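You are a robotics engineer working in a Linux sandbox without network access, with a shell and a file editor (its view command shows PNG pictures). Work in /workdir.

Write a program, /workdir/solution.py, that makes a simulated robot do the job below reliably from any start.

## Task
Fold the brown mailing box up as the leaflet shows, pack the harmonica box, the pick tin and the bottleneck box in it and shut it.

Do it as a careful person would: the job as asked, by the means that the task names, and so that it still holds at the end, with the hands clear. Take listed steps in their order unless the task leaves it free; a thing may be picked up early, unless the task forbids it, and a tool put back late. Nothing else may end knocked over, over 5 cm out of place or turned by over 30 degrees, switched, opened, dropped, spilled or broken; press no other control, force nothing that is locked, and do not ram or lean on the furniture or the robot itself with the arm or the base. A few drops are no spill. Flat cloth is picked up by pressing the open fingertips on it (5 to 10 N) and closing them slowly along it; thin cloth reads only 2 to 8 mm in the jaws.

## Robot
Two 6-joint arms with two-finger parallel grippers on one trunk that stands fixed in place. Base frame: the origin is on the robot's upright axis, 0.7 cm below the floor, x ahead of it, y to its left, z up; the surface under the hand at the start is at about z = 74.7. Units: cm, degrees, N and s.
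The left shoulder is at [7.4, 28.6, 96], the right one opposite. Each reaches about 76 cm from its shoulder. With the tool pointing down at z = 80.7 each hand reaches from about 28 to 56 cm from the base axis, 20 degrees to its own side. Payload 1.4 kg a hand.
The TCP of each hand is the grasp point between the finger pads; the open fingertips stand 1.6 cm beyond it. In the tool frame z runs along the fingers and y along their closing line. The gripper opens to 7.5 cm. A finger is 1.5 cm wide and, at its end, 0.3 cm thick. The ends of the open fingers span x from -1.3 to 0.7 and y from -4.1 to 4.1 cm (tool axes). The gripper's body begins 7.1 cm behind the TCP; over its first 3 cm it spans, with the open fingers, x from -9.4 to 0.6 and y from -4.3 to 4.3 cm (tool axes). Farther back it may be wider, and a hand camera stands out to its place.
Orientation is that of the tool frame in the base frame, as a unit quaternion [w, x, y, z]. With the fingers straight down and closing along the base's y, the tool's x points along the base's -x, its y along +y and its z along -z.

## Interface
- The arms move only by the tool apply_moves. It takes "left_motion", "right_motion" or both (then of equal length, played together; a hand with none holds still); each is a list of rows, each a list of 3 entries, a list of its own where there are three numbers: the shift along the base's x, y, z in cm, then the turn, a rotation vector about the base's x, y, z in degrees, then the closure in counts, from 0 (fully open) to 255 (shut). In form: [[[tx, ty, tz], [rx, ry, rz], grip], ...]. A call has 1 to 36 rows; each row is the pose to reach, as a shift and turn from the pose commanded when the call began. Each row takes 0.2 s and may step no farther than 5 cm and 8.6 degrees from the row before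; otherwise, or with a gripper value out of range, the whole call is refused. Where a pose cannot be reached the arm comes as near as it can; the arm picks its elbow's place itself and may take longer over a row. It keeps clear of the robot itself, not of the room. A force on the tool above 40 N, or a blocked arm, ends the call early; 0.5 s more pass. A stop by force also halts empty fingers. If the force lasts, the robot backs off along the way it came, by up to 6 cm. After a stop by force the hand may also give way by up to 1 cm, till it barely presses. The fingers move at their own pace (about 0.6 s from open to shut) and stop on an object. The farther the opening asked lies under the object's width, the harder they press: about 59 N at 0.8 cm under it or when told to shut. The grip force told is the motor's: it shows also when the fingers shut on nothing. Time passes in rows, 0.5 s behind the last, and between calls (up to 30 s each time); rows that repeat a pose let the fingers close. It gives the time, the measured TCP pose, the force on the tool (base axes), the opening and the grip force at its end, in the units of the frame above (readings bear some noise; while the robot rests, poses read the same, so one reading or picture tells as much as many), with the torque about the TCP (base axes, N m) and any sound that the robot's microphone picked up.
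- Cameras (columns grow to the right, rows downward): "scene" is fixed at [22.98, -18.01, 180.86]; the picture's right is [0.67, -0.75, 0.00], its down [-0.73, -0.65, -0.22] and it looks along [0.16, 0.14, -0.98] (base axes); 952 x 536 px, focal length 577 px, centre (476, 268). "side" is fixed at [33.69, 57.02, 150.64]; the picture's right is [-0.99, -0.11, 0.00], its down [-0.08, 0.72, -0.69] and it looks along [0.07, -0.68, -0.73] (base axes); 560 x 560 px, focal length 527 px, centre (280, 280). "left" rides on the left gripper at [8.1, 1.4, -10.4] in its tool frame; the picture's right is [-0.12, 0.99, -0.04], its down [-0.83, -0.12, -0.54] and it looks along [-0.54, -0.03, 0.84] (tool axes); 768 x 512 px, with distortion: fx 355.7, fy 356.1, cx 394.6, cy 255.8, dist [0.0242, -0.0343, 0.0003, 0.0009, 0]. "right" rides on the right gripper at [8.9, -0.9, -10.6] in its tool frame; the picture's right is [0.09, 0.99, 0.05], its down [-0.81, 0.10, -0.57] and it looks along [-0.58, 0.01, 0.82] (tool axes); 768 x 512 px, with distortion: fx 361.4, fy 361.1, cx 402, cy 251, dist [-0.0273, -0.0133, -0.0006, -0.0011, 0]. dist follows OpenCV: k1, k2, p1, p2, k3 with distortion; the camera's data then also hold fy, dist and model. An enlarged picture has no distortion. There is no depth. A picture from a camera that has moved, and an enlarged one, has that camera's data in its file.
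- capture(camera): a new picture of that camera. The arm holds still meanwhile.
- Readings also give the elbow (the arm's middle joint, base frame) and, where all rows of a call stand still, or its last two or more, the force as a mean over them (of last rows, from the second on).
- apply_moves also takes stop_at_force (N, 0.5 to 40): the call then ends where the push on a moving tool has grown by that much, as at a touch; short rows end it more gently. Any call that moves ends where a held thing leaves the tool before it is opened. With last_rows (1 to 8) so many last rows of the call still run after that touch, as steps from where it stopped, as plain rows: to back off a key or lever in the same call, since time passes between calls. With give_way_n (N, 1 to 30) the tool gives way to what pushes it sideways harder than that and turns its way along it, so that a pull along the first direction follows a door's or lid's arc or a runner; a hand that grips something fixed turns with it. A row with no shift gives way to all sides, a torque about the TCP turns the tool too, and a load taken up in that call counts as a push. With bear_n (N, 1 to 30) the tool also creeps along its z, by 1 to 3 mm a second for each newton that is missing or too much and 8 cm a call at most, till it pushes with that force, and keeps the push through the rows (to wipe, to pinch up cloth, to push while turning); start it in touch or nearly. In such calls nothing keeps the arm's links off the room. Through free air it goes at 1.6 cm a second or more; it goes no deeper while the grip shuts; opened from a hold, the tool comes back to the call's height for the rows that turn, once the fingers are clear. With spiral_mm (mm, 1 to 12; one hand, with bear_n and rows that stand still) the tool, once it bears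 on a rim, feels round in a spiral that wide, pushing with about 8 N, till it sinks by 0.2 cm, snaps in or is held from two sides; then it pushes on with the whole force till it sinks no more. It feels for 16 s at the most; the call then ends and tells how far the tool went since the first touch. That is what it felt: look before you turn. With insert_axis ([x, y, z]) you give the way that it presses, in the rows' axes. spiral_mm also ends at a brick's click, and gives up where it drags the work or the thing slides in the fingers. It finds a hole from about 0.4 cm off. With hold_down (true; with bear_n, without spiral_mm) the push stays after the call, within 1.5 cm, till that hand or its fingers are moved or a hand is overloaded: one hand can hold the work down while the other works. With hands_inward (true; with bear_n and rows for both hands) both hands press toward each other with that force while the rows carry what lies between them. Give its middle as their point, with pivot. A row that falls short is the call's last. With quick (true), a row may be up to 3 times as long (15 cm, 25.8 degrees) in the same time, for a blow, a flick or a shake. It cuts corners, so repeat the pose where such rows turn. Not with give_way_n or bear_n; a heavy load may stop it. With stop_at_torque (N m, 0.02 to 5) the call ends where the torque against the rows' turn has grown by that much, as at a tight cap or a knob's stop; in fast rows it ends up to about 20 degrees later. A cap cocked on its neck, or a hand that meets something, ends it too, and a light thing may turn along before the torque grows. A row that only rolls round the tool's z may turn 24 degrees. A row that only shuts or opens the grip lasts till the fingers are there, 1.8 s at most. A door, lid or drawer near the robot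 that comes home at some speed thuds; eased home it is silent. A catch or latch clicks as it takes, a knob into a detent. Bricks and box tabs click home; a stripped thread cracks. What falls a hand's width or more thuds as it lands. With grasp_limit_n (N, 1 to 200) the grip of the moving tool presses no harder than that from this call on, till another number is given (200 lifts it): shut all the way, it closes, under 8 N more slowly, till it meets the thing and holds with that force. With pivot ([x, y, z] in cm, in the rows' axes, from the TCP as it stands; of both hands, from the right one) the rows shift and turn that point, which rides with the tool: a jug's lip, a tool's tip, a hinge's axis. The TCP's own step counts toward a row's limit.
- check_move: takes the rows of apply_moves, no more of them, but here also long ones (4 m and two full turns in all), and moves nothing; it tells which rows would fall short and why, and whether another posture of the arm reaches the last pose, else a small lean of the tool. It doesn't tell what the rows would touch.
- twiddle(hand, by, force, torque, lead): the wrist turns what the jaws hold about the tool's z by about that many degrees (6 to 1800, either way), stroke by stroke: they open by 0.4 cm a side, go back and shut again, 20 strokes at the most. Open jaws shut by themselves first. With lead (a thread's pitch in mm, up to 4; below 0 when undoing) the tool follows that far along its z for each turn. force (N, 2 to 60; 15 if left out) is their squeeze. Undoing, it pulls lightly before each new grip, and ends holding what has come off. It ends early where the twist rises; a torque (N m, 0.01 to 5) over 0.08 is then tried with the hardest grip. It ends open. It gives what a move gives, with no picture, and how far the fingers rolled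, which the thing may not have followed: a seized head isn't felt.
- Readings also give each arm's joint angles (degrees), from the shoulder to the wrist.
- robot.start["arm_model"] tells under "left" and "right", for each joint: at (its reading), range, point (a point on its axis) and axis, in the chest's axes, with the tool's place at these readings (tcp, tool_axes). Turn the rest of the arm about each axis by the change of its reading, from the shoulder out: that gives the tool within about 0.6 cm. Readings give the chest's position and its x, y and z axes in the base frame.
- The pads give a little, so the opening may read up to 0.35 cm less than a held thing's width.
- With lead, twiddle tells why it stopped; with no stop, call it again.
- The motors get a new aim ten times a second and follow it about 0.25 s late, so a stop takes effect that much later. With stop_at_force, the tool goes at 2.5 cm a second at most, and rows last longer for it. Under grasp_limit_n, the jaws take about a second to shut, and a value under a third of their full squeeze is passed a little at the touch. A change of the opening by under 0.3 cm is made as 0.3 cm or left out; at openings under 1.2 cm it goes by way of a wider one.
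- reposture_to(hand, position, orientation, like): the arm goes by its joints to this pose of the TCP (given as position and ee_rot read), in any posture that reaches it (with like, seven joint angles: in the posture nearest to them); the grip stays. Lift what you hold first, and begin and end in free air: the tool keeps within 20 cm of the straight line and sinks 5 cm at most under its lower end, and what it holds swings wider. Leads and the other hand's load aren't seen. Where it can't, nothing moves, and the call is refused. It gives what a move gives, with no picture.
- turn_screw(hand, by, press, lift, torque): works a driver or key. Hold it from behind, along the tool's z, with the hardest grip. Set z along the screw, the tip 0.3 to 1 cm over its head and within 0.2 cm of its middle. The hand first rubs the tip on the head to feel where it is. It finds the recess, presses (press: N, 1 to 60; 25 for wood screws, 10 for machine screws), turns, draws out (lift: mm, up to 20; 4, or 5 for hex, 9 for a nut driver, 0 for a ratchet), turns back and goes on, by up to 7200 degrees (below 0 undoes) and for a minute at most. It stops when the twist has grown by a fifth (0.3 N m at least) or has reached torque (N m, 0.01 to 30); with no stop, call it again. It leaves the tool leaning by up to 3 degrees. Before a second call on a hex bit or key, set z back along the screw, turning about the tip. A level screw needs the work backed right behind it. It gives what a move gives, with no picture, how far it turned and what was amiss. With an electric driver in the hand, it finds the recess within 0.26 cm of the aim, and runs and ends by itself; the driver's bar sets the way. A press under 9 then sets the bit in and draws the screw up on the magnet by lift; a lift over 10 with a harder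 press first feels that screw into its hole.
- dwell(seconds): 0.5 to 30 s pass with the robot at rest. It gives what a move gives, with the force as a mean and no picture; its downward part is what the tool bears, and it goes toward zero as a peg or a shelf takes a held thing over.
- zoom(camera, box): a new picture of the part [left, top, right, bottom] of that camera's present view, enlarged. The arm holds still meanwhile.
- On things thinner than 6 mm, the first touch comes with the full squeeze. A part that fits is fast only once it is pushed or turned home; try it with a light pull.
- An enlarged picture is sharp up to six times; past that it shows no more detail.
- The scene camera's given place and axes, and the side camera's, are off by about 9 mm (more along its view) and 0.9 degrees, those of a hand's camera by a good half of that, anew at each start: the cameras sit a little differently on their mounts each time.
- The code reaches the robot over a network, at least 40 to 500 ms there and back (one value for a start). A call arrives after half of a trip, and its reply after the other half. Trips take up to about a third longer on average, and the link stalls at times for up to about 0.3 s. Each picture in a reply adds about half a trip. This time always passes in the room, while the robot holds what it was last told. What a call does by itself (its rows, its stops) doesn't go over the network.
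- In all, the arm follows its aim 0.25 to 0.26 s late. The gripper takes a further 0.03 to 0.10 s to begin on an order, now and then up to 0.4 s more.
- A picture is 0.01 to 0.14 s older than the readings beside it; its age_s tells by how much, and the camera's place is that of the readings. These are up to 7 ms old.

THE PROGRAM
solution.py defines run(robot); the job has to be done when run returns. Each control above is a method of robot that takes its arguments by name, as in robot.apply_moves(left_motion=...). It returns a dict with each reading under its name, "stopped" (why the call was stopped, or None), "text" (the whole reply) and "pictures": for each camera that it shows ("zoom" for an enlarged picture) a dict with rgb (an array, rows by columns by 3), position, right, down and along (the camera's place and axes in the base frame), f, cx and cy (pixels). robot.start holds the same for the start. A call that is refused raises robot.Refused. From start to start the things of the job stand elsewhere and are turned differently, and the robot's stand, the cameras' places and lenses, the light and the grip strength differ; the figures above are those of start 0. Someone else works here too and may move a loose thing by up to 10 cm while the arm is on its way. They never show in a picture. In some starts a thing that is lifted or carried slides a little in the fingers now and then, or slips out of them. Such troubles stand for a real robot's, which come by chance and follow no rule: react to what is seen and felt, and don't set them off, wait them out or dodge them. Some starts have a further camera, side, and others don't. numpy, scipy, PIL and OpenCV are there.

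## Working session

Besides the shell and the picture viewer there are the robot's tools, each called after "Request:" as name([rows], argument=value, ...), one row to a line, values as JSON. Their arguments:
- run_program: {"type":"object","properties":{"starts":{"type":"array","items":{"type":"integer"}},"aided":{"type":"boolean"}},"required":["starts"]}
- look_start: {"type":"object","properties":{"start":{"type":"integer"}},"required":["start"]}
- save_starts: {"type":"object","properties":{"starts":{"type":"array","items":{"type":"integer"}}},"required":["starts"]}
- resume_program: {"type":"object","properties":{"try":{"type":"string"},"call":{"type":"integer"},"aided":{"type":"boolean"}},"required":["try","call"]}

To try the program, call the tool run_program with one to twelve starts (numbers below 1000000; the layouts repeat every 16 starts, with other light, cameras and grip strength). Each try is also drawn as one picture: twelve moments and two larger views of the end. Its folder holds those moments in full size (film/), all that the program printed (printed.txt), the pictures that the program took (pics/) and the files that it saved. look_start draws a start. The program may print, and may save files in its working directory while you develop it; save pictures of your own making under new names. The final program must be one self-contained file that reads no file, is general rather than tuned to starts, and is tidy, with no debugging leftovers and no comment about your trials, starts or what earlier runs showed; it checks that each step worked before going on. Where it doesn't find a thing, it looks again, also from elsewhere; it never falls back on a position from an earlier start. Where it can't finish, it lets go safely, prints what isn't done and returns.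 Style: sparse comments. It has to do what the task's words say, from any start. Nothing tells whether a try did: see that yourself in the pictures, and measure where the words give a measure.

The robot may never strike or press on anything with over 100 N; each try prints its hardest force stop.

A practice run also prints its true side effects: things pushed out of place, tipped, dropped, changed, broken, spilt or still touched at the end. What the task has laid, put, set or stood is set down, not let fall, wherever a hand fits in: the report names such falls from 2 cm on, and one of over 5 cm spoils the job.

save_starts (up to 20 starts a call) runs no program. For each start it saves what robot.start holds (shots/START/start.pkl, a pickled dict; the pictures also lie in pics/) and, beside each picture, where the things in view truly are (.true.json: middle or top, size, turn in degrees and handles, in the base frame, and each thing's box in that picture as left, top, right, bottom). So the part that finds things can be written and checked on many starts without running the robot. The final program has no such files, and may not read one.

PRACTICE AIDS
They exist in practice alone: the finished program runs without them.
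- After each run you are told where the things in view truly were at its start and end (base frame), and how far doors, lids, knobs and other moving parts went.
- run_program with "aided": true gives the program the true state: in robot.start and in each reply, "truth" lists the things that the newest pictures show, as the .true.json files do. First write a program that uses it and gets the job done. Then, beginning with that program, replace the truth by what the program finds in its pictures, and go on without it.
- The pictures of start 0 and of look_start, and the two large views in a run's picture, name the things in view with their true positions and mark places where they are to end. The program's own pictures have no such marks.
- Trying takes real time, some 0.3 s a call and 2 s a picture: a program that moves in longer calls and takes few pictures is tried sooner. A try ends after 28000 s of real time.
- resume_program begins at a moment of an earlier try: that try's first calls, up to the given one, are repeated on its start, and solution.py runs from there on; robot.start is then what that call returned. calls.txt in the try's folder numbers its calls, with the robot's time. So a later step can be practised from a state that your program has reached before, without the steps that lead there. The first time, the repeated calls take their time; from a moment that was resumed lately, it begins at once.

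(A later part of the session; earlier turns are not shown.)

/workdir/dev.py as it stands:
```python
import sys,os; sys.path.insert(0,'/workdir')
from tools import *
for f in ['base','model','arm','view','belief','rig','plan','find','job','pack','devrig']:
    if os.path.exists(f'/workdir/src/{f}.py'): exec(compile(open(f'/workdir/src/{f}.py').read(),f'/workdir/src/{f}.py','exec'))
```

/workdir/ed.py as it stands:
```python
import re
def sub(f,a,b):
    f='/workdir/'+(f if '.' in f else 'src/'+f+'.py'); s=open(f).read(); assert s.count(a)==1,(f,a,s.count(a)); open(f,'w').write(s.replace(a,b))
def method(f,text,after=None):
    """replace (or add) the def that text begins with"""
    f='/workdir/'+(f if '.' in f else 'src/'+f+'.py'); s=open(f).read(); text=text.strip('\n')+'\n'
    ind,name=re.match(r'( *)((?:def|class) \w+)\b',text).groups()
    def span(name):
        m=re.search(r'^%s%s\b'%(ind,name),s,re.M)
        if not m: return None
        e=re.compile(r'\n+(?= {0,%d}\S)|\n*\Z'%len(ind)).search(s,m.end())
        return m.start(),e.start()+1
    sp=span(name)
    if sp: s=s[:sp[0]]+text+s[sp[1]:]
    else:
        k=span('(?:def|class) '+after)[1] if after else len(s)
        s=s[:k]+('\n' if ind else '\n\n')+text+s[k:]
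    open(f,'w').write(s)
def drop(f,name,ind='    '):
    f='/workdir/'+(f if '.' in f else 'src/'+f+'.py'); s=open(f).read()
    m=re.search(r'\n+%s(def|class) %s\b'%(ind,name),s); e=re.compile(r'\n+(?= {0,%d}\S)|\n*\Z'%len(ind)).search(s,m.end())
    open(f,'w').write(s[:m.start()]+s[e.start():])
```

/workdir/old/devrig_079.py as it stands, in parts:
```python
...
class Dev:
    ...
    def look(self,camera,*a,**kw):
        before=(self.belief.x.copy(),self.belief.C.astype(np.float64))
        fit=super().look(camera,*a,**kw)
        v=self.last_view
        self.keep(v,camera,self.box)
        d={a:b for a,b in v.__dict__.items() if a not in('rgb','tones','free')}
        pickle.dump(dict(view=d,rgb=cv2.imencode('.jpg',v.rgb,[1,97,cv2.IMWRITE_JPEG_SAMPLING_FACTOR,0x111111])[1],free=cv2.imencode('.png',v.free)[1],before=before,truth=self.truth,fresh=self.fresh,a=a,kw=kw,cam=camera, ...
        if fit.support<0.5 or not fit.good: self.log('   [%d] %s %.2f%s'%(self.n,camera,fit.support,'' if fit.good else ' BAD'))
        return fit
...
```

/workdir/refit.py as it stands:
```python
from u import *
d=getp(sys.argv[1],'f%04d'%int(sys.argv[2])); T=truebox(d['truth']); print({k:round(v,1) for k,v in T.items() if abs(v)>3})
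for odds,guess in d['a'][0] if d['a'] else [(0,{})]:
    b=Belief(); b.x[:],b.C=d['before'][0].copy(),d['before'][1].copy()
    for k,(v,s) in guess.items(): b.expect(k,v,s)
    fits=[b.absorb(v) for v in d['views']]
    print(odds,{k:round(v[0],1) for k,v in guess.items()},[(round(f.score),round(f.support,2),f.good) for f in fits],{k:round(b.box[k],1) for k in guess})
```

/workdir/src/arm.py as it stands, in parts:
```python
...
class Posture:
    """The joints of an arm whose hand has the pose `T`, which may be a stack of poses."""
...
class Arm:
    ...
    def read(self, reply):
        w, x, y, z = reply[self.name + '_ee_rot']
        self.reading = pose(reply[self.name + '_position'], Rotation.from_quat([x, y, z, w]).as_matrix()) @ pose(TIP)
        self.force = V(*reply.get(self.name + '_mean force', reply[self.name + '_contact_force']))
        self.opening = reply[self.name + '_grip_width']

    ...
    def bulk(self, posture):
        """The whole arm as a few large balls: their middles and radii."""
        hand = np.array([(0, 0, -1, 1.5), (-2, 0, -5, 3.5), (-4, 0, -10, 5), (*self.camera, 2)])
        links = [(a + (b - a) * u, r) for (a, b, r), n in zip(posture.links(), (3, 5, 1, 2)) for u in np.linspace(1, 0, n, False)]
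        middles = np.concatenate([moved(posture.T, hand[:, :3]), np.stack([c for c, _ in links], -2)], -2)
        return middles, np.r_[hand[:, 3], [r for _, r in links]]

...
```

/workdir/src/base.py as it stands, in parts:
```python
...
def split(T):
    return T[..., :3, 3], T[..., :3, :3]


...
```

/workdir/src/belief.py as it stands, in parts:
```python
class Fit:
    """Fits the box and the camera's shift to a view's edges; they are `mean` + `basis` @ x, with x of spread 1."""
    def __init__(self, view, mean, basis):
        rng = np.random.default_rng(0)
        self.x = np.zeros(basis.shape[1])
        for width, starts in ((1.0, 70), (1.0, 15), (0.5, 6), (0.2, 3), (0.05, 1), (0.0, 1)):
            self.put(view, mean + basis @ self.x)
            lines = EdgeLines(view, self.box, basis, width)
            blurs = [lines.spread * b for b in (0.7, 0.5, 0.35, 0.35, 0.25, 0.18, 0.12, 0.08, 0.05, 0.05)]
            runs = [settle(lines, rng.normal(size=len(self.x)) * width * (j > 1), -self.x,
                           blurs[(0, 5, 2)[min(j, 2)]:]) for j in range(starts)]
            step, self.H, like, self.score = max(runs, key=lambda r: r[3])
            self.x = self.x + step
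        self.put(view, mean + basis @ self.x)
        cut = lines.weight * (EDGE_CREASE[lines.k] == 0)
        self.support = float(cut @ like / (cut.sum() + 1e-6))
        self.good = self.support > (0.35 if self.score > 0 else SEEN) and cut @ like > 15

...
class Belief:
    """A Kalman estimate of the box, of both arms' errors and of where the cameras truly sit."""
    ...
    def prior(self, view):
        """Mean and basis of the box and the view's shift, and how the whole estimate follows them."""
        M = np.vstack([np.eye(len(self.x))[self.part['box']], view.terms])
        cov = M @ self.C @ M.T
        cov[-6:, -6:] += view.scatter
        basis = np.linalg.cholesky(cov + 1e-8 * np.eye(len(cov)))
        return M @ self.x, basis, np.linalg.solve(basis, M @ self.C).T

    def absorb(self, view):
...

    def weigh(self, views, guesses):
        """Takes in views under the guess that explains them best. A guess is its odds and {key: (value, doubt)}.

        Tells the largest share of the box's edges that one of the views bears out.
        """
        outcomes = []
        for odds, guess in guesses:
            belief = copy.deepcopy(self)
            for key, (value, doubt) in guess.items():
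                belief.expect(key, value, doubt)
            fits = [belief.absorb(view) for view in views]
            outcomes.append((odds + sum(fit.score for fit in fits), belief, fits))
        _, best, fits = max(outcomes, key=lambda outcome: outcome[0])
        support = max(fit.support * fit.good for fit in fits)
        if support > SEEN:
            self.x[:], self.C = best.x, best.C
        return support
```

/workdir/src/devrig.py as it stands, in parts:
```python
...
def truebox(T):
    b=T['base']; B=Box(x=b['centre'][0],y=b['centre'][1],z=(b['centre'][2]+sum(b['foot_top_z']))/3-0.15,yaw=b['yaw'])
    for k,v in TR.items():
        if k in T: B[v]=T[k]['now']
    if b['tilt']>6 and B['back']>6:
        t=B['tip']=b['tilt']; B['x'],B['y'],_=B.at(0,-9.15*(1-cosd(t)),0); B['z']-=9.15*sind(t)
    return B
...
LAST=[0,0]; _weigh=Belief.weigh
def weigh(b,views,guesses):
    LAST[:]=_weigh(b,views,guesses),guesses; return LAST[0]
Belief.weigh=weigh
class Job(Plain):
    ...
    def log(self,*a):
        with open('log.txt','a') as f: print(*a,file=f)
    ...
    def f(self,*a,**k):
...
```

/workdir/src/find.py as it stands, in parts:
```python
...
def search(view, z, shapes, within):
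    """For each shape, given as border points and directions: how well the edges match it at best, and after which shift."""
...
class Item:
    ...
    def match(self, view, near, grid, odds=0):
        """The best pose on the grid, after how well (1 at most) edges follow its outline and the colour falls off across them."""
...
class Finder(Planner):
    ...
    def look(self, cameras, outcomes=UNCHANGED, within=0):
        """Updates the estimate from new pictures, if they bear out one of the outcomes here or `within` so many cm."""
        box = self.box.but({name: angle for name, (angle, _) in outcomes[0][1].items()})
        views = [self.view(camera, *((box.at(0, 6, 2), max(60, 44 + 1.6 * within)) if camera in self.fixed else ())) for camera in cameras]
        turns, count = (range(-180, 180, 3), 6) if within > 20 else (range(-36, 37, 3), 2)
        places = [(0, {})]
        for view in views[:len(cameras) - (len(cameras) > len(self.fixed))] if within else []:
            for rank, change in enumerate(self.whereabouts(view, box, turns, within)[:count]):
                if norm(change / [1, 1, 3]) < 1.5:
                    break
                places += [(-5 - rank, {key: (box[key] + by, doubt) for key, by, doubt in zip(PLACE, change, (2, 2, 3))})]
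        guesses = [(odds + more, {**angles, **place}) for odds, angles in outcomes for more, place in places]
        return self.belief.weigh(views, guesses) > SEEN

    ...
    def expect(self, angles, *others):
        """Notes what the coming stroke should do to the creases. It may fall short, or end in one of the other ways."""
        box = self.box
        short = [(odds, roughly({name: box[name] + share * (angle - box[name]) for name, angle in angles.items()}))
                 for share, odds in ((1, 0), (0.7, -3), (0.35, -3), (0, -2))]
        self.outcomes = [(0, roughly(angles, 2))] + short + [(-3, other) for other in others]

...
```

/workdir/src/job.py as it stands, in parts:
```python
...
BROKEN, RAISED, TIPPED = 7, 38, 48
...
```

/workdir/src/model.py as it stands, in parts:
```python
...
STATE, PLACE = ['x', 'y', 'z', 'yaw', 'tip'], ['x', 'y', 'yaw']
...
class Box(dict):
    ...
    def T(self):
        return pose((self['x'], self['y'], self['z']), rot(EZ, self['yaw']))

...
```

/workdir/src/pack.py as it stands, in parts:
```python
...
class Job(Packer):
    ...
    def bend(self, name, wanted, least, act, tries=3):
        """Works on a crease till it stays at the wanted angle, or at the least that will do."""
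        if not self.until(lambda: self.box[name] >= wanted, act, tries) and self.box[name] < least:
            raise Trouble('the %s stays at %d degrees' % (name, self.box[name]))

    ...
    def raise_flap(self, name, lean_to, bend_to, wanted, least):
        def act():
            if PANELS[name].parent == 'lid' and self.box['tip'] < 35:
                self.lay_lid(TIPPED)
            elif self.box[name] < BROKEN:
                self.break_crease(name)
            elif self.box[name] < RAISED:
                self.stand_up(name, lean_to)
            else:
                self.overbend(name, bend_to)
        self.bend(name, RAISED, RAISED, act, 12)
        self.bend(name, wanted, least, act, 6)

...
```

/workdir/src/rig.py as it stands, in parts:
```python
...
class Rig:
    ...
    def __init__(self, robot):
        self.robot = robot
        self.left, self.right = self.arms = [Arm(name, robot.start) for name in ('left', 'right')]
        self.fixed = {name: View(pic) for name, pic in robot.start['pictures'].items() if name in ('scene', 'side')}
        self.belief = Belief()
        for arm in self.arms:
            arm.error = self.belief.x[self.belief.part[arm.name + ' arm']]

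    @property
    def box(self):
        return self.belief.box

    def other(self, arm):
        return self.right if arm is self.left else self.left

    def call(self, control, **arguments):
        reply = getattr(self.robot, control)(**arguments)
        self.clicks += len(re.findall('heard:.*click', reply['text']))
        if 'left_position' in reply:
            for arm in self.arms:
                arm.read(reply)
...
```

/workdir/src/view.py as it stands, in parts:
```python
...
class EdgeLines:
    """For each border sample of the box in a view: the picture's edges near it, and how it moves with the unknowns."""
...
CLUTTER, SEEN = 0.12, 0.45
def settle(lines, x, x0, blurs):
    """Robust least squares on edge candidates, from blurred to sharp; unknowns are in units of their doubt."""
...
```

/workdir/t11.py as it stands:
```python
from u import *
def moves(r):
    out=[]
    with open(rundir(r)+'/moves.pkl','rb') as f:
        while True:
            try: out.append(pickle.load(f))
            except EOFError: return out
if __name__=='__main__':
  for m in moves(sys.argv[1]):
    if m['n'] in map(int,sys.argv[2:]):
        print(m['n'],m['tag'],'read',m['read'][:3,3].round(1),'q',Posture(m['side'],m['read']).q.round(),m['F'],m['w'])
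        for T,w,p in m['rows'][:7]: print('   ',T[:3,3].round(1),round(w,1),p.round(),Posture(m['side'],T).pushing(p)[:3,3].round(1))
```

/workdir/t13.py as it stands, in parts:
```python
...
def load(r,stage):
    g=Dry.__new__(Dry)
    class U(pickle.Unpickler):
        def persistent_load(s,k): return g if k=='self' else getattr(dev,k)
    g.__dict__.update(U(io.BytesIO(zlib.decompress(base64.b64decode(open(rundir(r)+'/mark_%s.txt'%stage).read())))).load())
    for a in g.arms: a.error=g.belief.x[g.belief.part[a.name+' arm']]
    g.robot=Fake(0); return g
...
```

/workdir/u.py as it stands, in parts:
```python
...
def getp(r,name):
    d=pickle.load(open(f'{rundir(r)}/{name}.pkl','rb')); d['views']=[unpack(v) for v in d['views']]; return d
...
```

View /workdir/tmp/v.png

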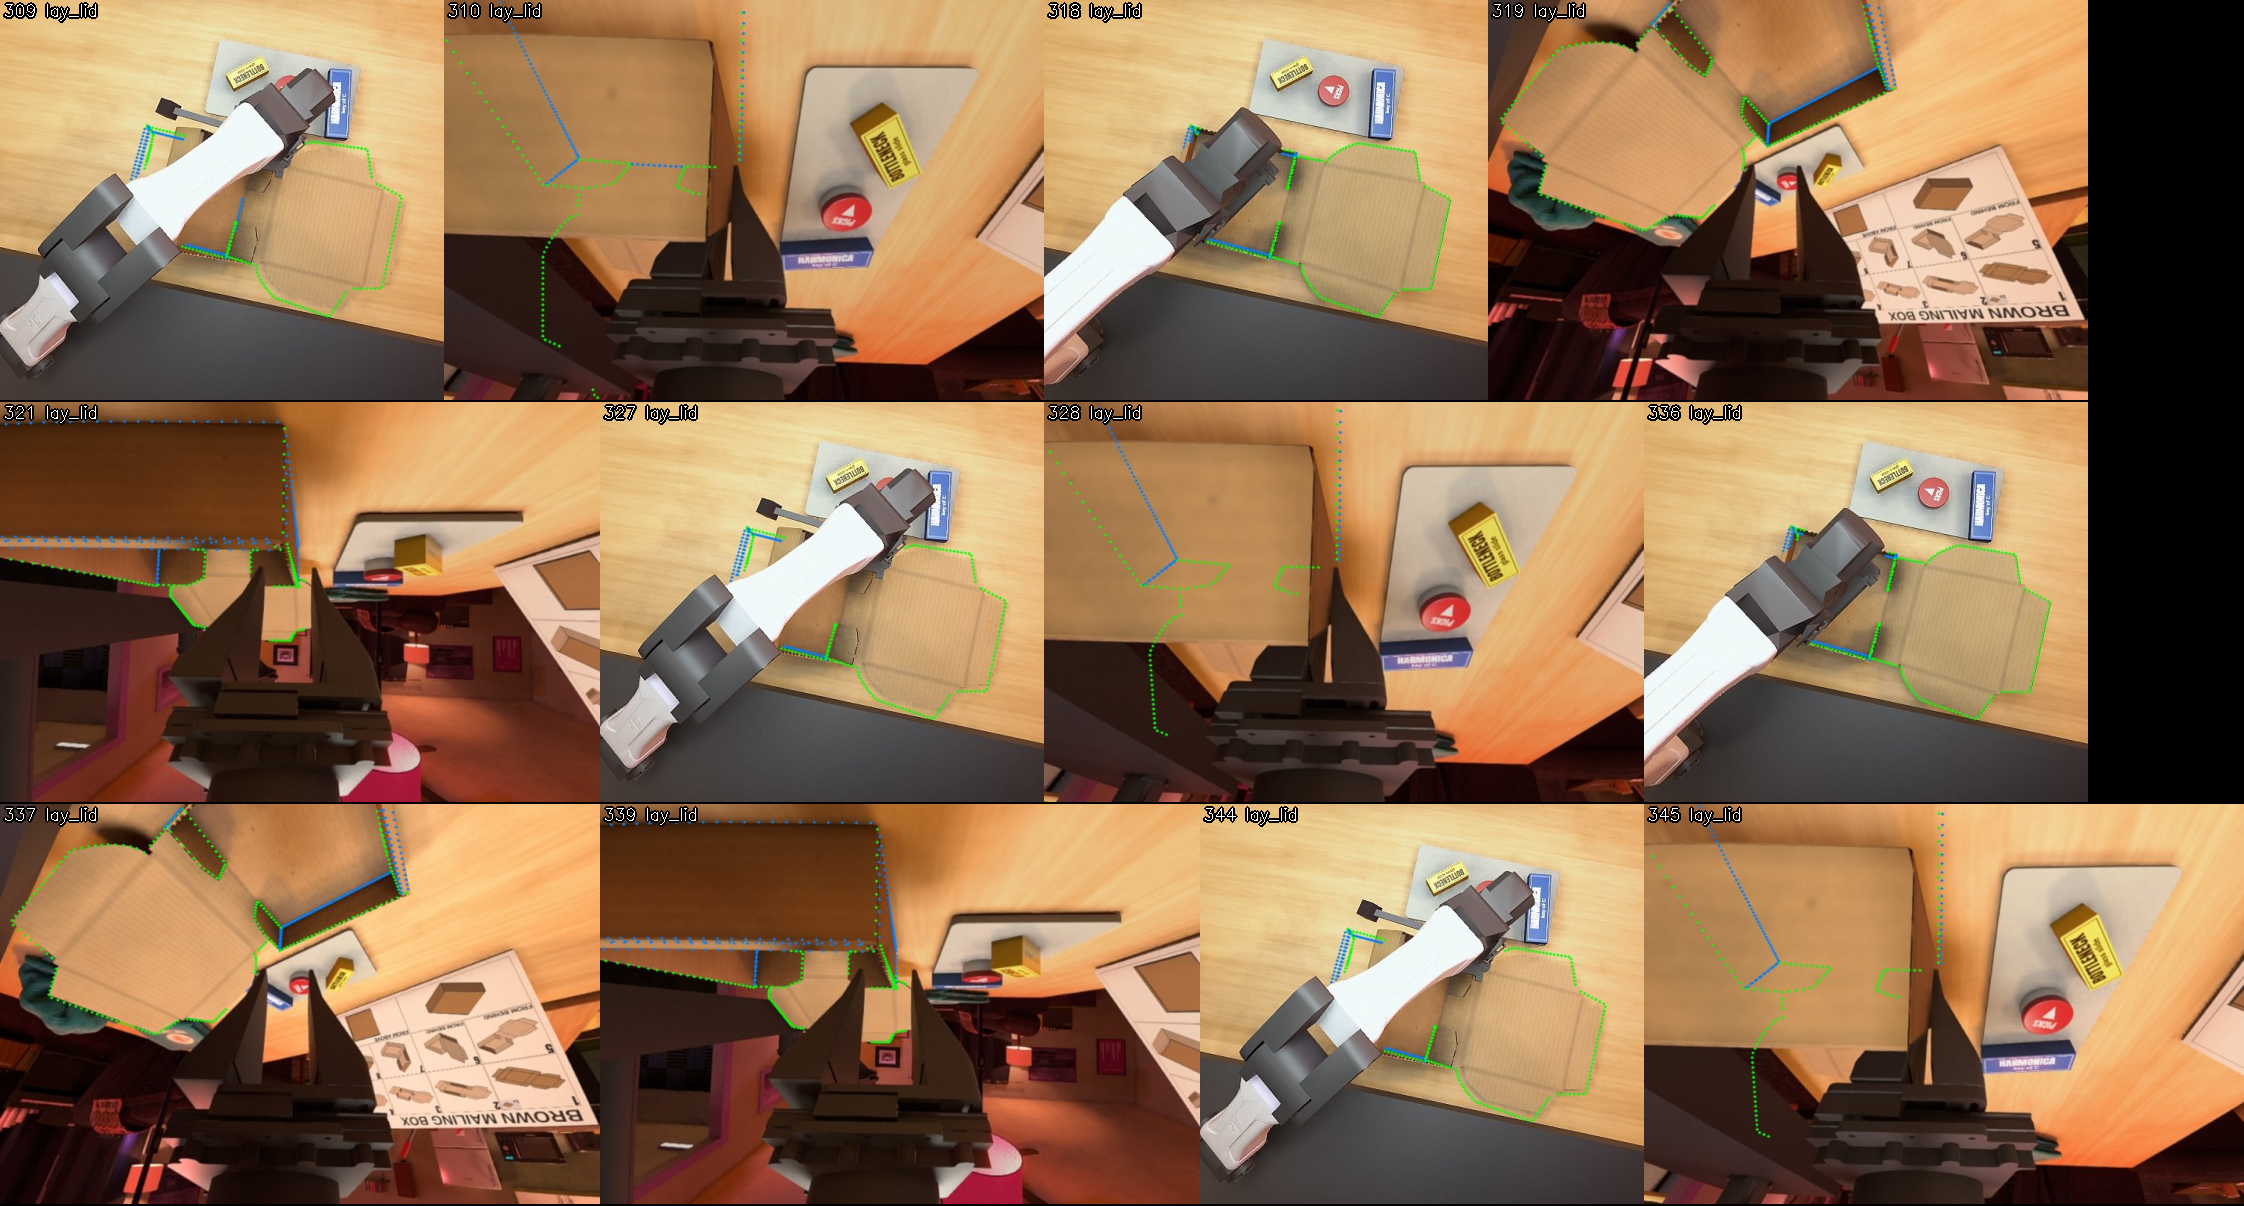

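```bash
cd /workdir && for a in "093_start67 310" "093_start67 328" "093_start66 284" "093_start66 388"; do ./py refit.py $a | cut -c1-210 | sed 's/np.float64//g; s/np.//g' | tail -n +2 | grep -v "'yaw'" ; echo; done; grep -B2 "MISHAP carry" runs/093_start75/log.txt | cut -c1-150; cat > t19.py <<'E'
from u import *
d=getp(sys.argv[1],'f%04d'%int(sys.argv[2])); T=truebox(d['truth'])
b=Belief(); b.x[:],b.C=d['before'][0].copy(),d['before'][1].copy()
for k,(v,s) in d['a'][0][0][1].items(): b.expect(k,v,2)
ims=[]
for v in d['views']:
    mean,basis,_=b.prior(v); f=Fit(v,mean,basis); print(round(f.score),f.support,{k:round(f.box[k]-T[k],1) for k in STATE+['back','lid']})
    L=EdgeLines(v,f.box,basis,0); like=settle(L,0*f.x,-f.x,[0])[2]; im=v.rgb[:,:,::-1].copy()
    for uv,l in zip(L.uv+4*L.n,like): cv2.circle(im,tuple(np.int32(uv).tolist()),1,(0,255,0) if l>.4 else (0,0,255),-1)
    ims.append(cv2.resize(im,None,fx=800/im.shape[0],fy=800/im.shape[0],interpolation=cv2.INTER_CUBIC)); b.absorb(v)
cv2.imwrite('/workdir/tmp/v.png',np.hstack(ims))
E
./py t19.py 093_start67 310 | sed 's/np.float64//g'
```

```text
0 {'tip': (48.0), 'back': (48.0), 'lid': (0.0)} [(10, 0.38, True_), (7, 0.51, False_)] {'tip': (46.8), 'back': (46.5), 'lid': (0.2)}
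-3 {'tip': (33.6), 'back': (45.0), 'lid': (-0.1)} [(9, 0.4, True_), (1, 0.47, False_)] {'tip': (44.2), 'back': (43.8), 'lid': (0.2)}
-3 {'tip': (16.7), 'back': (41.5), 'lid': (-0.3)} [(-19, 0.22, False), (-39, 0.07, False)] {'tip': (16.7), 'back': (41.5), 'lid': (-0.3)}
-2 {'tip': (-0.1), 'back': (38.0), 'lid': (-0.4)} [(-26, 0.2, False), (-43, 0.08, False)] {'tip': (-0.1), 'back': (38.0), 'lid': (-0.4)}

0 {'tip': (48.0), 'back': (48.0), 'lid': (0.0)} [(12, 0.38, True_), (4, 0.44, False_)] {'tip': (46.8), 'back': (46.5), 'lid': (0.3)}
-3 {'tip': (33.4), 'back': (43.0), 'lid': (0.5)} [(11, 0.41, True_), (-4, 0.4, False)] {'tip': (43.9), 'back': (42.9), 'lid': (1.1)}
-3 {'tip': (16.5), 'back': (37.2), 'lid': (1.1)} [(-18, 0.24, False), (-37, 0.06, False)] {'tip': (16.5), 'back': (37.2), 'lid': (1.1)}
-2 {'tip': (-0.5), 'back': (31.4), 'lid': (1.8)} [(-22, 0.25, False), (-39, 0.06, False)] {'tip': (-0.5), 'back': (31.4), 'lid': (1.8)}

0 {'tip': (48.0), 'back': (48.0), 'lid': (0.0)} [(22, 0.44, True_), (5, 0.72, False_)] {'tip': (46.5), 'back': (49.5), 'lid': (-4.4)}
-3 {'tip': (33.6), 'back': (44.8), 'lid': (-0.1)} [(23, 0.47, True_), (4, 0.67, False_)] {'tip': (46.8), 'back': (40.9), 'lid': (7.4)}
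-3 {'tip': (16.8), 'back': (41.1), 'lid': (-0.3)} [(-2, 0.43, False), (-49, 0.04, False)] {'tip': (16.8), 'back': (41.1), 'lid': (-0.3)}
-2 {'tip': (-0.0), 'back': (37.4), 'lid': (-0.4)} [(-41, 0.23, False), (-50, 0.05, False)] {'tip': (-0.0), 'back': (37.4), 'lid': (-0.4)}

0 {'wing+': (91.4)} [(35, 0.66, True_), (21, 0.43, True_)] {'wing+': (90.4)}
-3 {'wing+': (83.5)} [(35, 0.66, True_), (20, 0.43, True_)] {'wing+': (90.2)}
-3 {'wing+': (74.2)} [(35, 0.66, True_), (17, 0.43, True_)] {'wing+': (90.0)}
-2 {'wing+': (64.9)} [(35, 0.66, True_), (11, 0.33, False)] {'wing+': (64.9)}

[365] lay_lid: box 37.2 10.9 172 B=34
   [371] carry 35,5,-168 sc+si+le 0.43
   MISHAP carry 35,5,-168 the box is not as expected
9 0.3670141786203547 {'x': (-0.7), 'y': (-0.3), 'z': (-0.1), 'yaw': (-360.5), 'tip': (0.1), 'back': (-0.1), 'lid': (-0.0)}
6 0.4903219595057402 {'x': (-0.7), 'y': (-0.3), 'z': (-0.1), 'yaw': (-360.5), 'tip': (0.1), 'back': (0.5), 'lid': (-0.3)}
```

View /workdir/tmp/v.png

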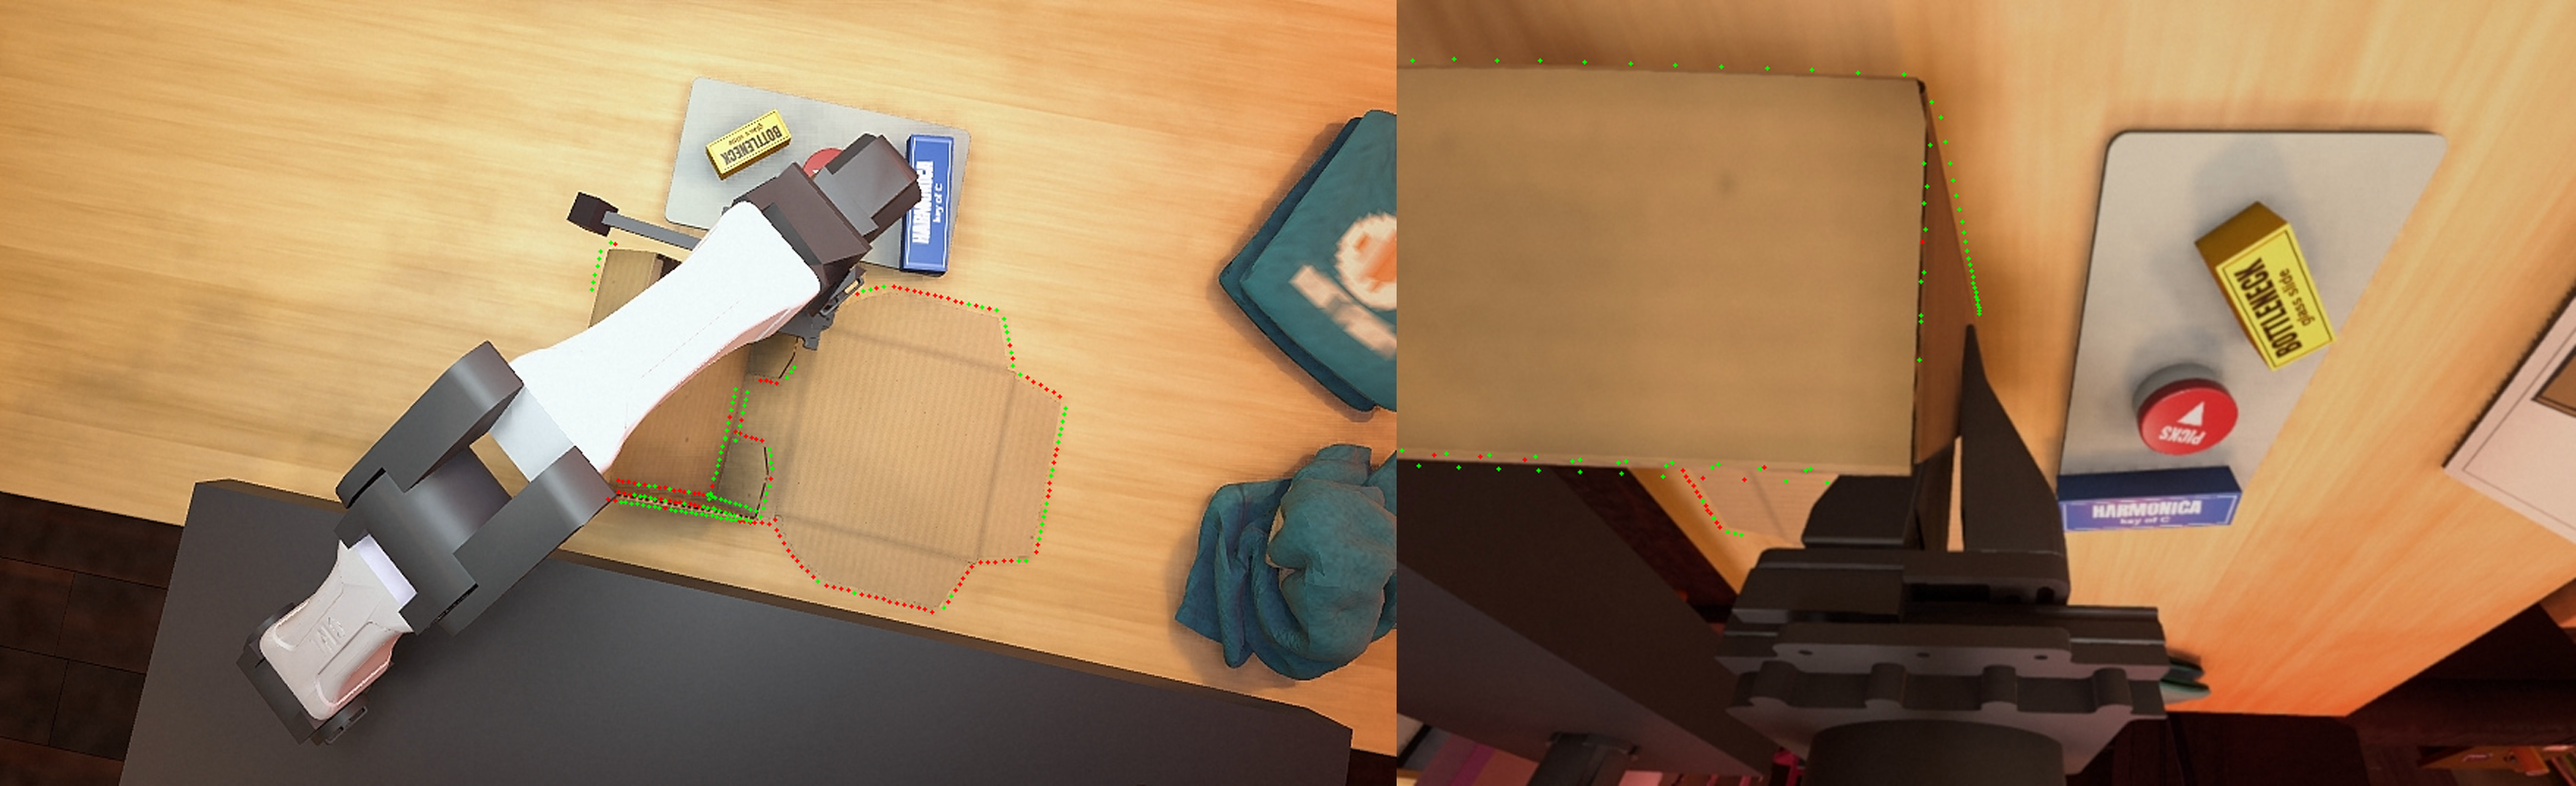

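```bash
cd /workdir && cat > e_.py <<'E'
from ed import *
sub('belief',"(0.35 if self.score > 0 else SEEN)","(0.3 if self.score > 0 else SEEN)")
sub('belief',"def weigh(self, views, guesses):","def weigh(self, views, guesses, least=SEEN):")
sub('belief',"Tells the largest share of the box's edges that one of the views bears out.","Tells the largest share of the box's edges that one of the views bears out; up to `least` nothing is taken in.")
sub('belief',"        if support > SEEN:\n            self.x[:]","        if support > least:\n            self.x[:]")
sub('find',"        return self.belief.weigh(views, guesses) > SEEN","        least = 0 if self.holder else SEEN\n        return self.belief.weigh(views, guesses, least) > least")
sub('job','''    @property
    def holder(self):
        return self.left.holding or self.right.holding

''','')
sub('rig','''    def other(self, arm):''','''    @property
    def holder(self):
        return self.left.holding or self.right.holding

    def other(self, arm):''')
sub('devrig','''def weigh(b,views,guesses):
    LAST[:]=_weigh(b,views,guesses),guesses''','''def weigh(b,views,guesses,*a):
    LAST[:]=_weigh(b,views,guesses,*a),guesses''')
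E
./py e_.py; cat > t20.py <<'E'
import glob,re,collections
R=collections.defaultdict(list); B=[]
for f in sorted(glob.glob('/workdir/runs/0[789]*/log.txt')):
    A=collections.defaultdict(int)
    for l in open(f):
        m=re.match(r'\[\d+\] (break_crease|stand_up) (\S+): (.*)',l)
        if not m: continue
        k=m.group(2); v=re.search(r'(?:^| )'+re.escape(k)+r'=(-?\d+)',m.group(3)); new=int(v.group(1)) if v else A[k]
        if m.group(1)=='stand_up' and A[k]<38: R[k[0],A[k]].append(new>38)
        if m.group(1)=='break_crease' and (A[k]>1 or new<12): B.append('%s:%s %d>%d'%(f.split('/')[-2].replace('start',''),k,A[k],new))
        A[k]=new
print(' '.join('%s%d:%d/%d'%(*k,sum(v),len(v)) for k,v in sorted(R.items()))); print('; '.join(B))
E
python3 t20.py
```

```text
F15:2/2 F16:5/5 F17:2/2 F18:15/15 F19:13/13 F20:12/12 S7:0/4 S9:0/1 S10:2/10 S11:5/5 S12:8/11 S13:15/15 S14:24/24 S15:22/23 S16:24/25 S17:21/21 S18:6/6 S20:4/4 W4:0/1 W10:1/1 W12:3/3 W13:2/2 W14:8/8 W15:12/12 W16:18/19 W17:15/15 W18:18/18 W19:4/4 W20:3/3 W21:2/2 W23:1/1 W24:1/1
080_7:W+ 0>0; 081_3:S- 0>0; 081_3:S- 0>0; 083_10:FL 0>0; 083_10:W- 0>0; 083_10:W- 0>0; 083_10:W- 0>0; 083_10:W- 0>0; 083_10:W- 0>0; 083_10:W- 0>0; 083_10:W- 0>0; 083_10:W- 0>0; 083_10:W- 0>0; 083_10:W- 0>0; 083_12:W+ 0>2; 083_12:W+ 2>14; 083_13:FL 0>0; 083_13:FL 0>0; 083_13:FL 0>0; 083_13:FL 0>0; 083_13:FL 0>0; 083_13:FL 0>0; 083_13:FL 0>0; 083_13:FL 0>0; 083_13:FL 0>0; 083_3:S- 0>0; 083_3:S- 0>0; 083_3:W- 0>0; 083_3:W- 0>0; 083_3:W- 0>0; 083_3:W- 0>0; 083_3:W- 0>0; 083_3:W- 0>0; 083_3:W- 0>0; 083_3:W- 0>0; 083_3:W- 0>0; 083_3:W- 0>0; 083_5:W- 0>0; 083_5:W- 0>0; 083_5:W- 0>0; 083_5:W- 0>0; 083_9:W+ 0>0; 083_9:W+ 0>0; 084_1:W- 0>7; 084_1:W- 7>24; 084_1:W+ 0>0; 084_10:FL 0>0; 084_11:FL 0>0; 084_11:FL 0>0; 084_11:W- 62>62; 084_2:FL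 0>0; 084_2:FL 0>0; 084_2:W+ 0>0; 084_2:W+ 0>0; 084_2:W+ 0>0; 084_2:W+ 0>0; 084_2:W+ 0>0; 084_2:W+ 0>0; 084_2:W+ 0>0; 084_2:W+ 0>0; 084_2:W+ 0>0; 084_2:W+ 0>0; 084_2:W+ 0>0; 084_3:S- 0>0; 084_3:FL 0>0; 084_6:W- 0>0; 084_6:W+ 0>0; 084_8:W- 0>0; 084_8:W- 0>0; 084_8:W+ 0>0; 084_8:W+ 0>0; 084_8:W+ 0>4; 084_8:W+ 4>18; 084_9:W+ 0>0; 084_9:W+ 0>0; 085_0:S- 0>10; 085_0:S+ 0>6; 085_0:S+ 6>18; 085_1:S+ 0>7; 085_1:S+ 7>17; 085_1:W- 0>0; 085_1:W- 0>0; 085_10:W+ 0>0; 085_11:W- 0>10; 085_13:W- 0>0; 085_13:W- 0>5; 085_13:W- 5>14; 085_2:W+ 0>0; 085_2:W+ 0>0; 085_2:W+ 0>0; 085_2:W+ 0>0; 085_2:W+ 0>0; 085_2:W+ 0>0; 085_2:W+ 0>0; 085_3:S- 0>0; 085_8:W- 0>0; 085_8:W- 0>0; 085_8:W+ 0>0; 085_8:W+ 0>0; 085_8:W+ 0>0; 085_8:W+ 0>0; 085_8:W+ 0>0; 085_8:W+ 0>0; 085_8:W+ 0>0; 085_8:W+ 0>0; 085_8:W+ 0>0; 085_8:W+ 0>0; 085_8:W+ 0>0; 085_8:W+ 0>0; 085_8:W+ 0>0; 088_19:S- 0>3; 088_19:S- 3>17; 088_19:W- 0>3; 088_19:W- 3>16; 088_20:S- 0>11; 088_20:S+ 0>7; 088_20:S+ 7>20; 088_22:S+ 0>10; 088_22:S- 0>6; 088_22:S- 6>18; 088_22:W- 0>5; 088_22:W- 5>19; 088_25:S+ 0>11; 088_29:S- 0>11; 093_67:S- 0>3; 093_67:S- 3>13; 093_67:FL 0>0; 093_70:S+ 0>9; 093_70:S+ 7>20; 093_70:S- 0>10; 093_70:S- 10>20; 093_72:W+ 0>5; 093_72:W+ 5>17; 093_74:S- 0>11; 093_77:S- 0>11
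```

```bash
cd /workdir && cat > e_.py <<'E'
from ed import *
sub('pack',"            elif self.box[name] < BROKEN:","            elif self.box[name] < next(enough):")
sub('pack',"        self.bend(name, RAISED, RAISED, act, 12)","        enough = itertools.cycle((13, 13, BROKEN))\n        self.bend(name, RAISED, RAISED, act, 14)")
E
./py e_.py; sed -n '/^def hand_pieces/,$p' src/arm.py | head -120; cat > t21.py <<'E'
from t11 import *
import re
g=None
for f in sorted(glob.glob('/workdir/runs/0[89]*/log.txt')):
    r=f.split('/')[-2]
    for m in re.finditer(r'!! \[(\d+)\] (.*?) (left|right) hand +row (\d+) .*?would meet (.*?); short by ([\d.]+)',open(f).read()):
        n=int(m.group(1)); M=[x for x in moves(r) if x['n']<=n]
        try: last={s:[x for x in M if x['side']==s][-1] for s in(1,-1)}
        except IndexError: continue
        if g is None: st=pickle.load(open('/workdir/shots/0/start.pkl','rb')); g={1:Arm('left',st),-1:Arm('right',st)}
        out=[]
        for key in('read','sent'):
            B=[g[s].bulk(Posture(s,last[s][key])) for s in(1,-1)]
            D=cdist(B[0][0],B[1][0])-B[0][1][:,None]-B[1][1]; out.append('%s %.1f %s'%(key,D.min(),tuple(map(int,np.unravel_index(D.argmin(),D.shape)))))
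        print(r,n,m.group(2),m.group(3),m.group(5),m.group(6),*out,'push',[round(norm(last[s]['rows'][-1][2][:3])) for s in(1,-1)])
E
./py t21.py | tail -20
```

```text
def hand_pieces(opening, camera):
    """The hand as convex pieces, in tool axes from the fingertips: four of the fingers, then body and camera."""
    pieces = []
    for s in (1, -1):
        def ys(thickness):
            return s * opening / 2, s * (opening / 2 + thickness)
        middle = block((-5.0, 0.75), ys(1.5), [-4.9])
        pieces += [block((-0.55, 0.55), ys(0.25), [0]) + middle,
                   middle + block([-9.15], ys(2.2), [-6.3]) + block((-9.15, 0.85), ys(2.5), [-8.2])]
    wide = max(4.3, opening / 2 + 2.5)
    pieces += [block((-9.15, 0.85), (-wide, wide), (-8.0, -10.8)), block((-9.0, -1.2), (-3, 3), (-10.8, -16)),
               np.array(block((-1.5, 1.5), (-1.3, 1.3), (-1.6, 1.4))) + camera + V(0.5, 0, -0.6),
               np.array(block((-9.5, 0), (-0.7, 0.7), (-1.2, 0))) + camera]
    return [np.array(p, float) for p in pieces]


def hand_balls(opening, camera):
    """The hand as balls (x, y, z, radius), which are the more generous the farther they are from the fingertips."""
    balls = []
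    for depth in (0.25, 0.9, 1.6, 2.4, 3.3, 4.4, 5.7, 7.2):
        r = np.interp(depth, [0, 4.9, 8.2], [0.13, 0.75, 1.25])
        xs = np.linspace(np.interp(depth, [0, 4.9, 6.3], [-0.55, -5.0, -9.15]) + r, 0.65 - r, 3 + (depth > 5))
        balls += [(*c, r) for c in block(xs, (-opening / 2 - r, opening / 2 + r), [-depth])]
    wide = max(4.3, opening / 2 + 2.5) - 1.5
    balls += [(*c, 1.6) for c in block((-7.7, -4.2, -0.7), np.linspace(-wide, wide, 4), [-9.4])]
    balls += [(-5, 0, -13, 3.7), (*(camera + V(0.5, 0, -0.7)), 1.9)] + [(*(camera - V(x, 0, 0.6)), 0.9) for x in (2.5, 5)]
    balls = np.array(balls)
    balls[:, 3] += 0.06 * norm(balls[:, :3] * [1, 0, 1], axis=1)
    return balls


class Arm:
    holding = None

    def __init__(self, name, start):
        self.name, self.side = name, 1 if name == 'left' else -1
        self.error = ARM_ERROR
        self.read(start)
        self.wanted = self.sent = self.reading
        self.wanted_opening, self.push, self.astray = self.opening, NO_PUSH, False
        self.camera = (inv(self.reading) @ V(*start['pictures'][name]['position'], 1))[:3]

    def read(self, reply):
        w, x, y, z = reply[self.name + '_ee_rot']
        self.reading = pose(reply[self.name + '_position'], Rotation.from_quat([x, y, z, w]).as_matrix()) @ pose(TIP)
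        self.force = V(*reply.get(self.name + '_mean force', reply[self.name + '_contact_force']))
        self.opening = reply[self.name + '_grip_width']

    def shift(self, T, push):
        return Posture(self.side, T).error_terms(push) @ self.error

    def truly(self, T):
        return nudged(T, self.shift(T, self.push))

    def as_read(self, T, push):
        return nudged(T, -self.shift(nudged(T, -self.shift(T, push)), push))

    @property
    def pose(self):
        return self.truly(self.reading)

    @property
    def tip(self):
        return self.pose[:3, 3]

    @property
    def aim(self):
        return self.truly(self.wanted)

    @property
    def empty(self):
        return self.opening < 0.08

    def bulk(self, posture):
        """The whole arm as a few large balls: their middles and radii."""
        hand = np.array([(0, 0, -1, 1.5), (-2, 0, -5, 3.5), (-4, 0, -10, 5), (*self.camera, 2)])
        links = [(a + (b - a) * u, r) for (a, b, r), n in zip(posture.links(), (3, 5, 1, 2)) for u in np.linspace(1, 0, n, False)]
        middles = np.concatenate([moved(posture.T, hand[:, :3]), np.stack([c for c, _ in links], -2)], -2)
        return middles, np.r_[hand[:, 3], [r for _, r in links]]

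    def ease(self, T):
        """How well poses keep from the joints' ends, the robot's shelf and its shoulders: 1 is ample, 0 is not at all."""
        posture = Posture(self.side, T)
        hand = moved(T, np.array([(-1.9, 0, -2.7), (-3.8, 0, -7.2), self.camera]))
        P = np.concatenate([hand, np.stack(posture.points[3:5], -2)], -2)
        shelf = norm(np.maximum(np.abs(P - V(0, 0, 81.7)) - V(14, 41, 0.8), 0), axis=-1)
        seats = norm(np.maximum(np.abs(np.abs(P) - V(6, 30, 91.4)) - V(0, 0, 6.4), 0), axis=-1) - 3.5
        body = (np.minimum(shelf, seats) - V(8.4, 10.5, 5.8, 9, 7)).min(-1)
        return np.minimum((posture.margin(self.error[:6]) - 2) / 10, body / 3)
082_start3 307 roll_front left the robot's body 0.3 read 9.1 (2, 2) sent 13.2 (13, 13) push [28, 12]
082_start3 341 roll_front left the robot's body 0.3 read 6.8 (13, 13) sent 8.7 (13, 13) push [28, 12]
083_start12 386 overbend W- left the other arm 1.9 read 2.8 (3, 13) sent 1.1 (3, 13) push [0, 4]
084_start10 430 overbend W+ right the other arm 1.6 read 1.8 (13, 3) sent 0.7 (13, 3) push [4, 0]
084_start10 450 overbend W+ right the other arm 0.9 read 2.1 (13, 3) sent 0.7 (13, 3) push [4, 0]
084_start10 452 overbend W+ right the other arm 1.5 read 2.1 (13, 3) sent 0.7 (13, 3) push [4, 0]
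084_start10 470 overbend W+ right the other arm 1.0 read 2.1 (2, 3) sent 0.8 (13, 3) push [4, 0]
084_start10 472 overbend W+ right the other arm 1.5 read 2.1 (2, 3) sent 0.7 (13, 3) push [4, 0]
084_start9 378 overbend W+ right the other arm 2.1 read 2.4 (2, 3) sent 0.9 (13, 3) push [4, 0]
084_start9 381 carry 40,6,-182 right the other arm 3.6 read 2.6 (2, 3) sent 0.9 (13, 3) push [4, 0]
084_start9 382 lay_lid right the other arm 3.8 read 2.6 (2, 3) sent 0.9 (13, 3) push [4, 0]
085_start11 384 stand_up W+ right the other arm 0.3 read 1.6 (13, 3) sent 0.3 (13, 3) push [4, 0]
088_start17 383 stand_up W+ right the other arm 0.6 read 0.5 (2, 3) sent 0.6 (2, 3) push [4, 0]
093_start65 402 stand_up W+ right the other arm 0.5 read 1.1 (2, 3) sent 0.9 (13, 3) push [4, 0]
093_start67 660 overbend W+ left the other arm 2.0 read 2.2 (13, 13) sent 1.2 (13, 13) push [0, 4]
093_start75 415 overbend W+ right the other arm 1.3 read 2.3 (13, 3) sent 0.9 (13, 3) push [4, 0]
093_start75 418 overbend W+ right the other arm 1.2 read 2.3 (13, 3) sent 0.9 (13, 3) push [4, 0]
093_start75 419 overbend W+ right the other arm 1.2 read 2.3 (13, 3) sent 0.9 (13, 3) push [4, 0]
093_start75 430 overbend W+ right the other arm 0.4 read 2.3 (13, 3) sent 0.8 (13, 3) push [4, 0]
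093_start75 432 overbend W+ right the other arm 1.5 read 2.3 (13, 3) sent 0.8 (13, 3) push [4, 0]
```

```bash
cd /workdir && ./lg 093_start75 130 'MARK fold_back' | sed 's/ERR([^)]*) //' | sed -n '/carry 35/,/MARK fold_w/p' | head -30; grep -h "   set " runs/093*/log.txt runs/088*/log.txt | awk '{print $(NF-1)}' | sort | tr '\n' ' '
```

```text
   [371] carry 35,5,-168 sc+si+le 0.43
   MISHAP carry 35,5,-168 the box is not as expected
[381] carry 35,5,-168: box 35.6 4.7 -168 
[391] lay_lid: box 35.6 4.4 -169 tilt47 B=47
   set bc W+ 0.48 right
[401] bc W+: W+=15
[414] stand_up W+: W+=65
   set overbend W+ 0.39 right
   !! [415] overbend W+ right hand  row 1 (row 1: the arm would meet the other arm; short by 1.3 cm and 0.0 degrees)
   !! [418] overbend W+ right hand  row 1 (row 1: the arm would meet the other arm; short by 1.2 cm and 0.0 degrees)
   !! [419] overbend W+ right hand  row 1 (row 1: the arm would meet the other arm; short by 1.2 cm and 0.0 degrees)
[429] overbend W+: W+=86
   set overbend W+ 0.44 right
   !! [430] overbend W+ right hand  row 1 (row 1: the arm would meet the other arm; short by 0.4 cm and 4.0 degrees)
   MISHAP overbend W+ the right hand found no clear way
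   !! [432] overbend W+ right hand  row 1 (row 1: the arm would meet the other arm; short by 1.5 cm and 0.0 degrees)
[442] overbend W+: box 35.5 4.2 -169 B=34
   [446] spot harm sc+si [56.8  9.3 75.1] err [ 0.1 -0.3 -0.1] -1 
   [448] spot pick sc+si [55.9  3.8 75.1] err [ 0.1 -0.2 -0.1]  
   [450] spot bott sc+si [52.4 -4.1 75.1] err [ 0.1 -0.2 -0.1] -3 
   [453] spot harm le+sc [56.5  9.3 75.1] err [-0.2 -0.3 -0.1] -1 
[462] pack harm: 
[470] pack harm: 
   [473] spot harm sc+si+le [36.6 -0.1 74.5] err [ 0.2 -0.3 -0.1] -1 
   [476] spot pick le+sc [55.8  4.2 75.1] err [-0.   0.2 -0.1]  
[485] pack pick: 
[493] pack pick: 
   [496] spot pick sc+si+le [38.7  7.2 74.5] err [-0.  -0.3  0. ]  
   [499] spot bott le+sc [52.3 -4.1 75.1] err [-0.  -0.2 -0.1] +2 
   [508] pack bott sc+si+le 0.54
0.00 0.16 0.16 0.25 0.26 0.26 0.26 0.30 0.30 0.31 0.32 0.32 0.34 0.37 0.37 0.37 0.38 0.38 0.38 0.39 0.39 0.39 0.40 0.40 0.42 0.42 0.44 0.44 0.44 0.45 0.46 0.46 0.46 0.46 0.46 0.47 0.47 0.47 0.47 0.48 0.48 0.48 0.48 0.48 0.49 0.49 0.49 
```

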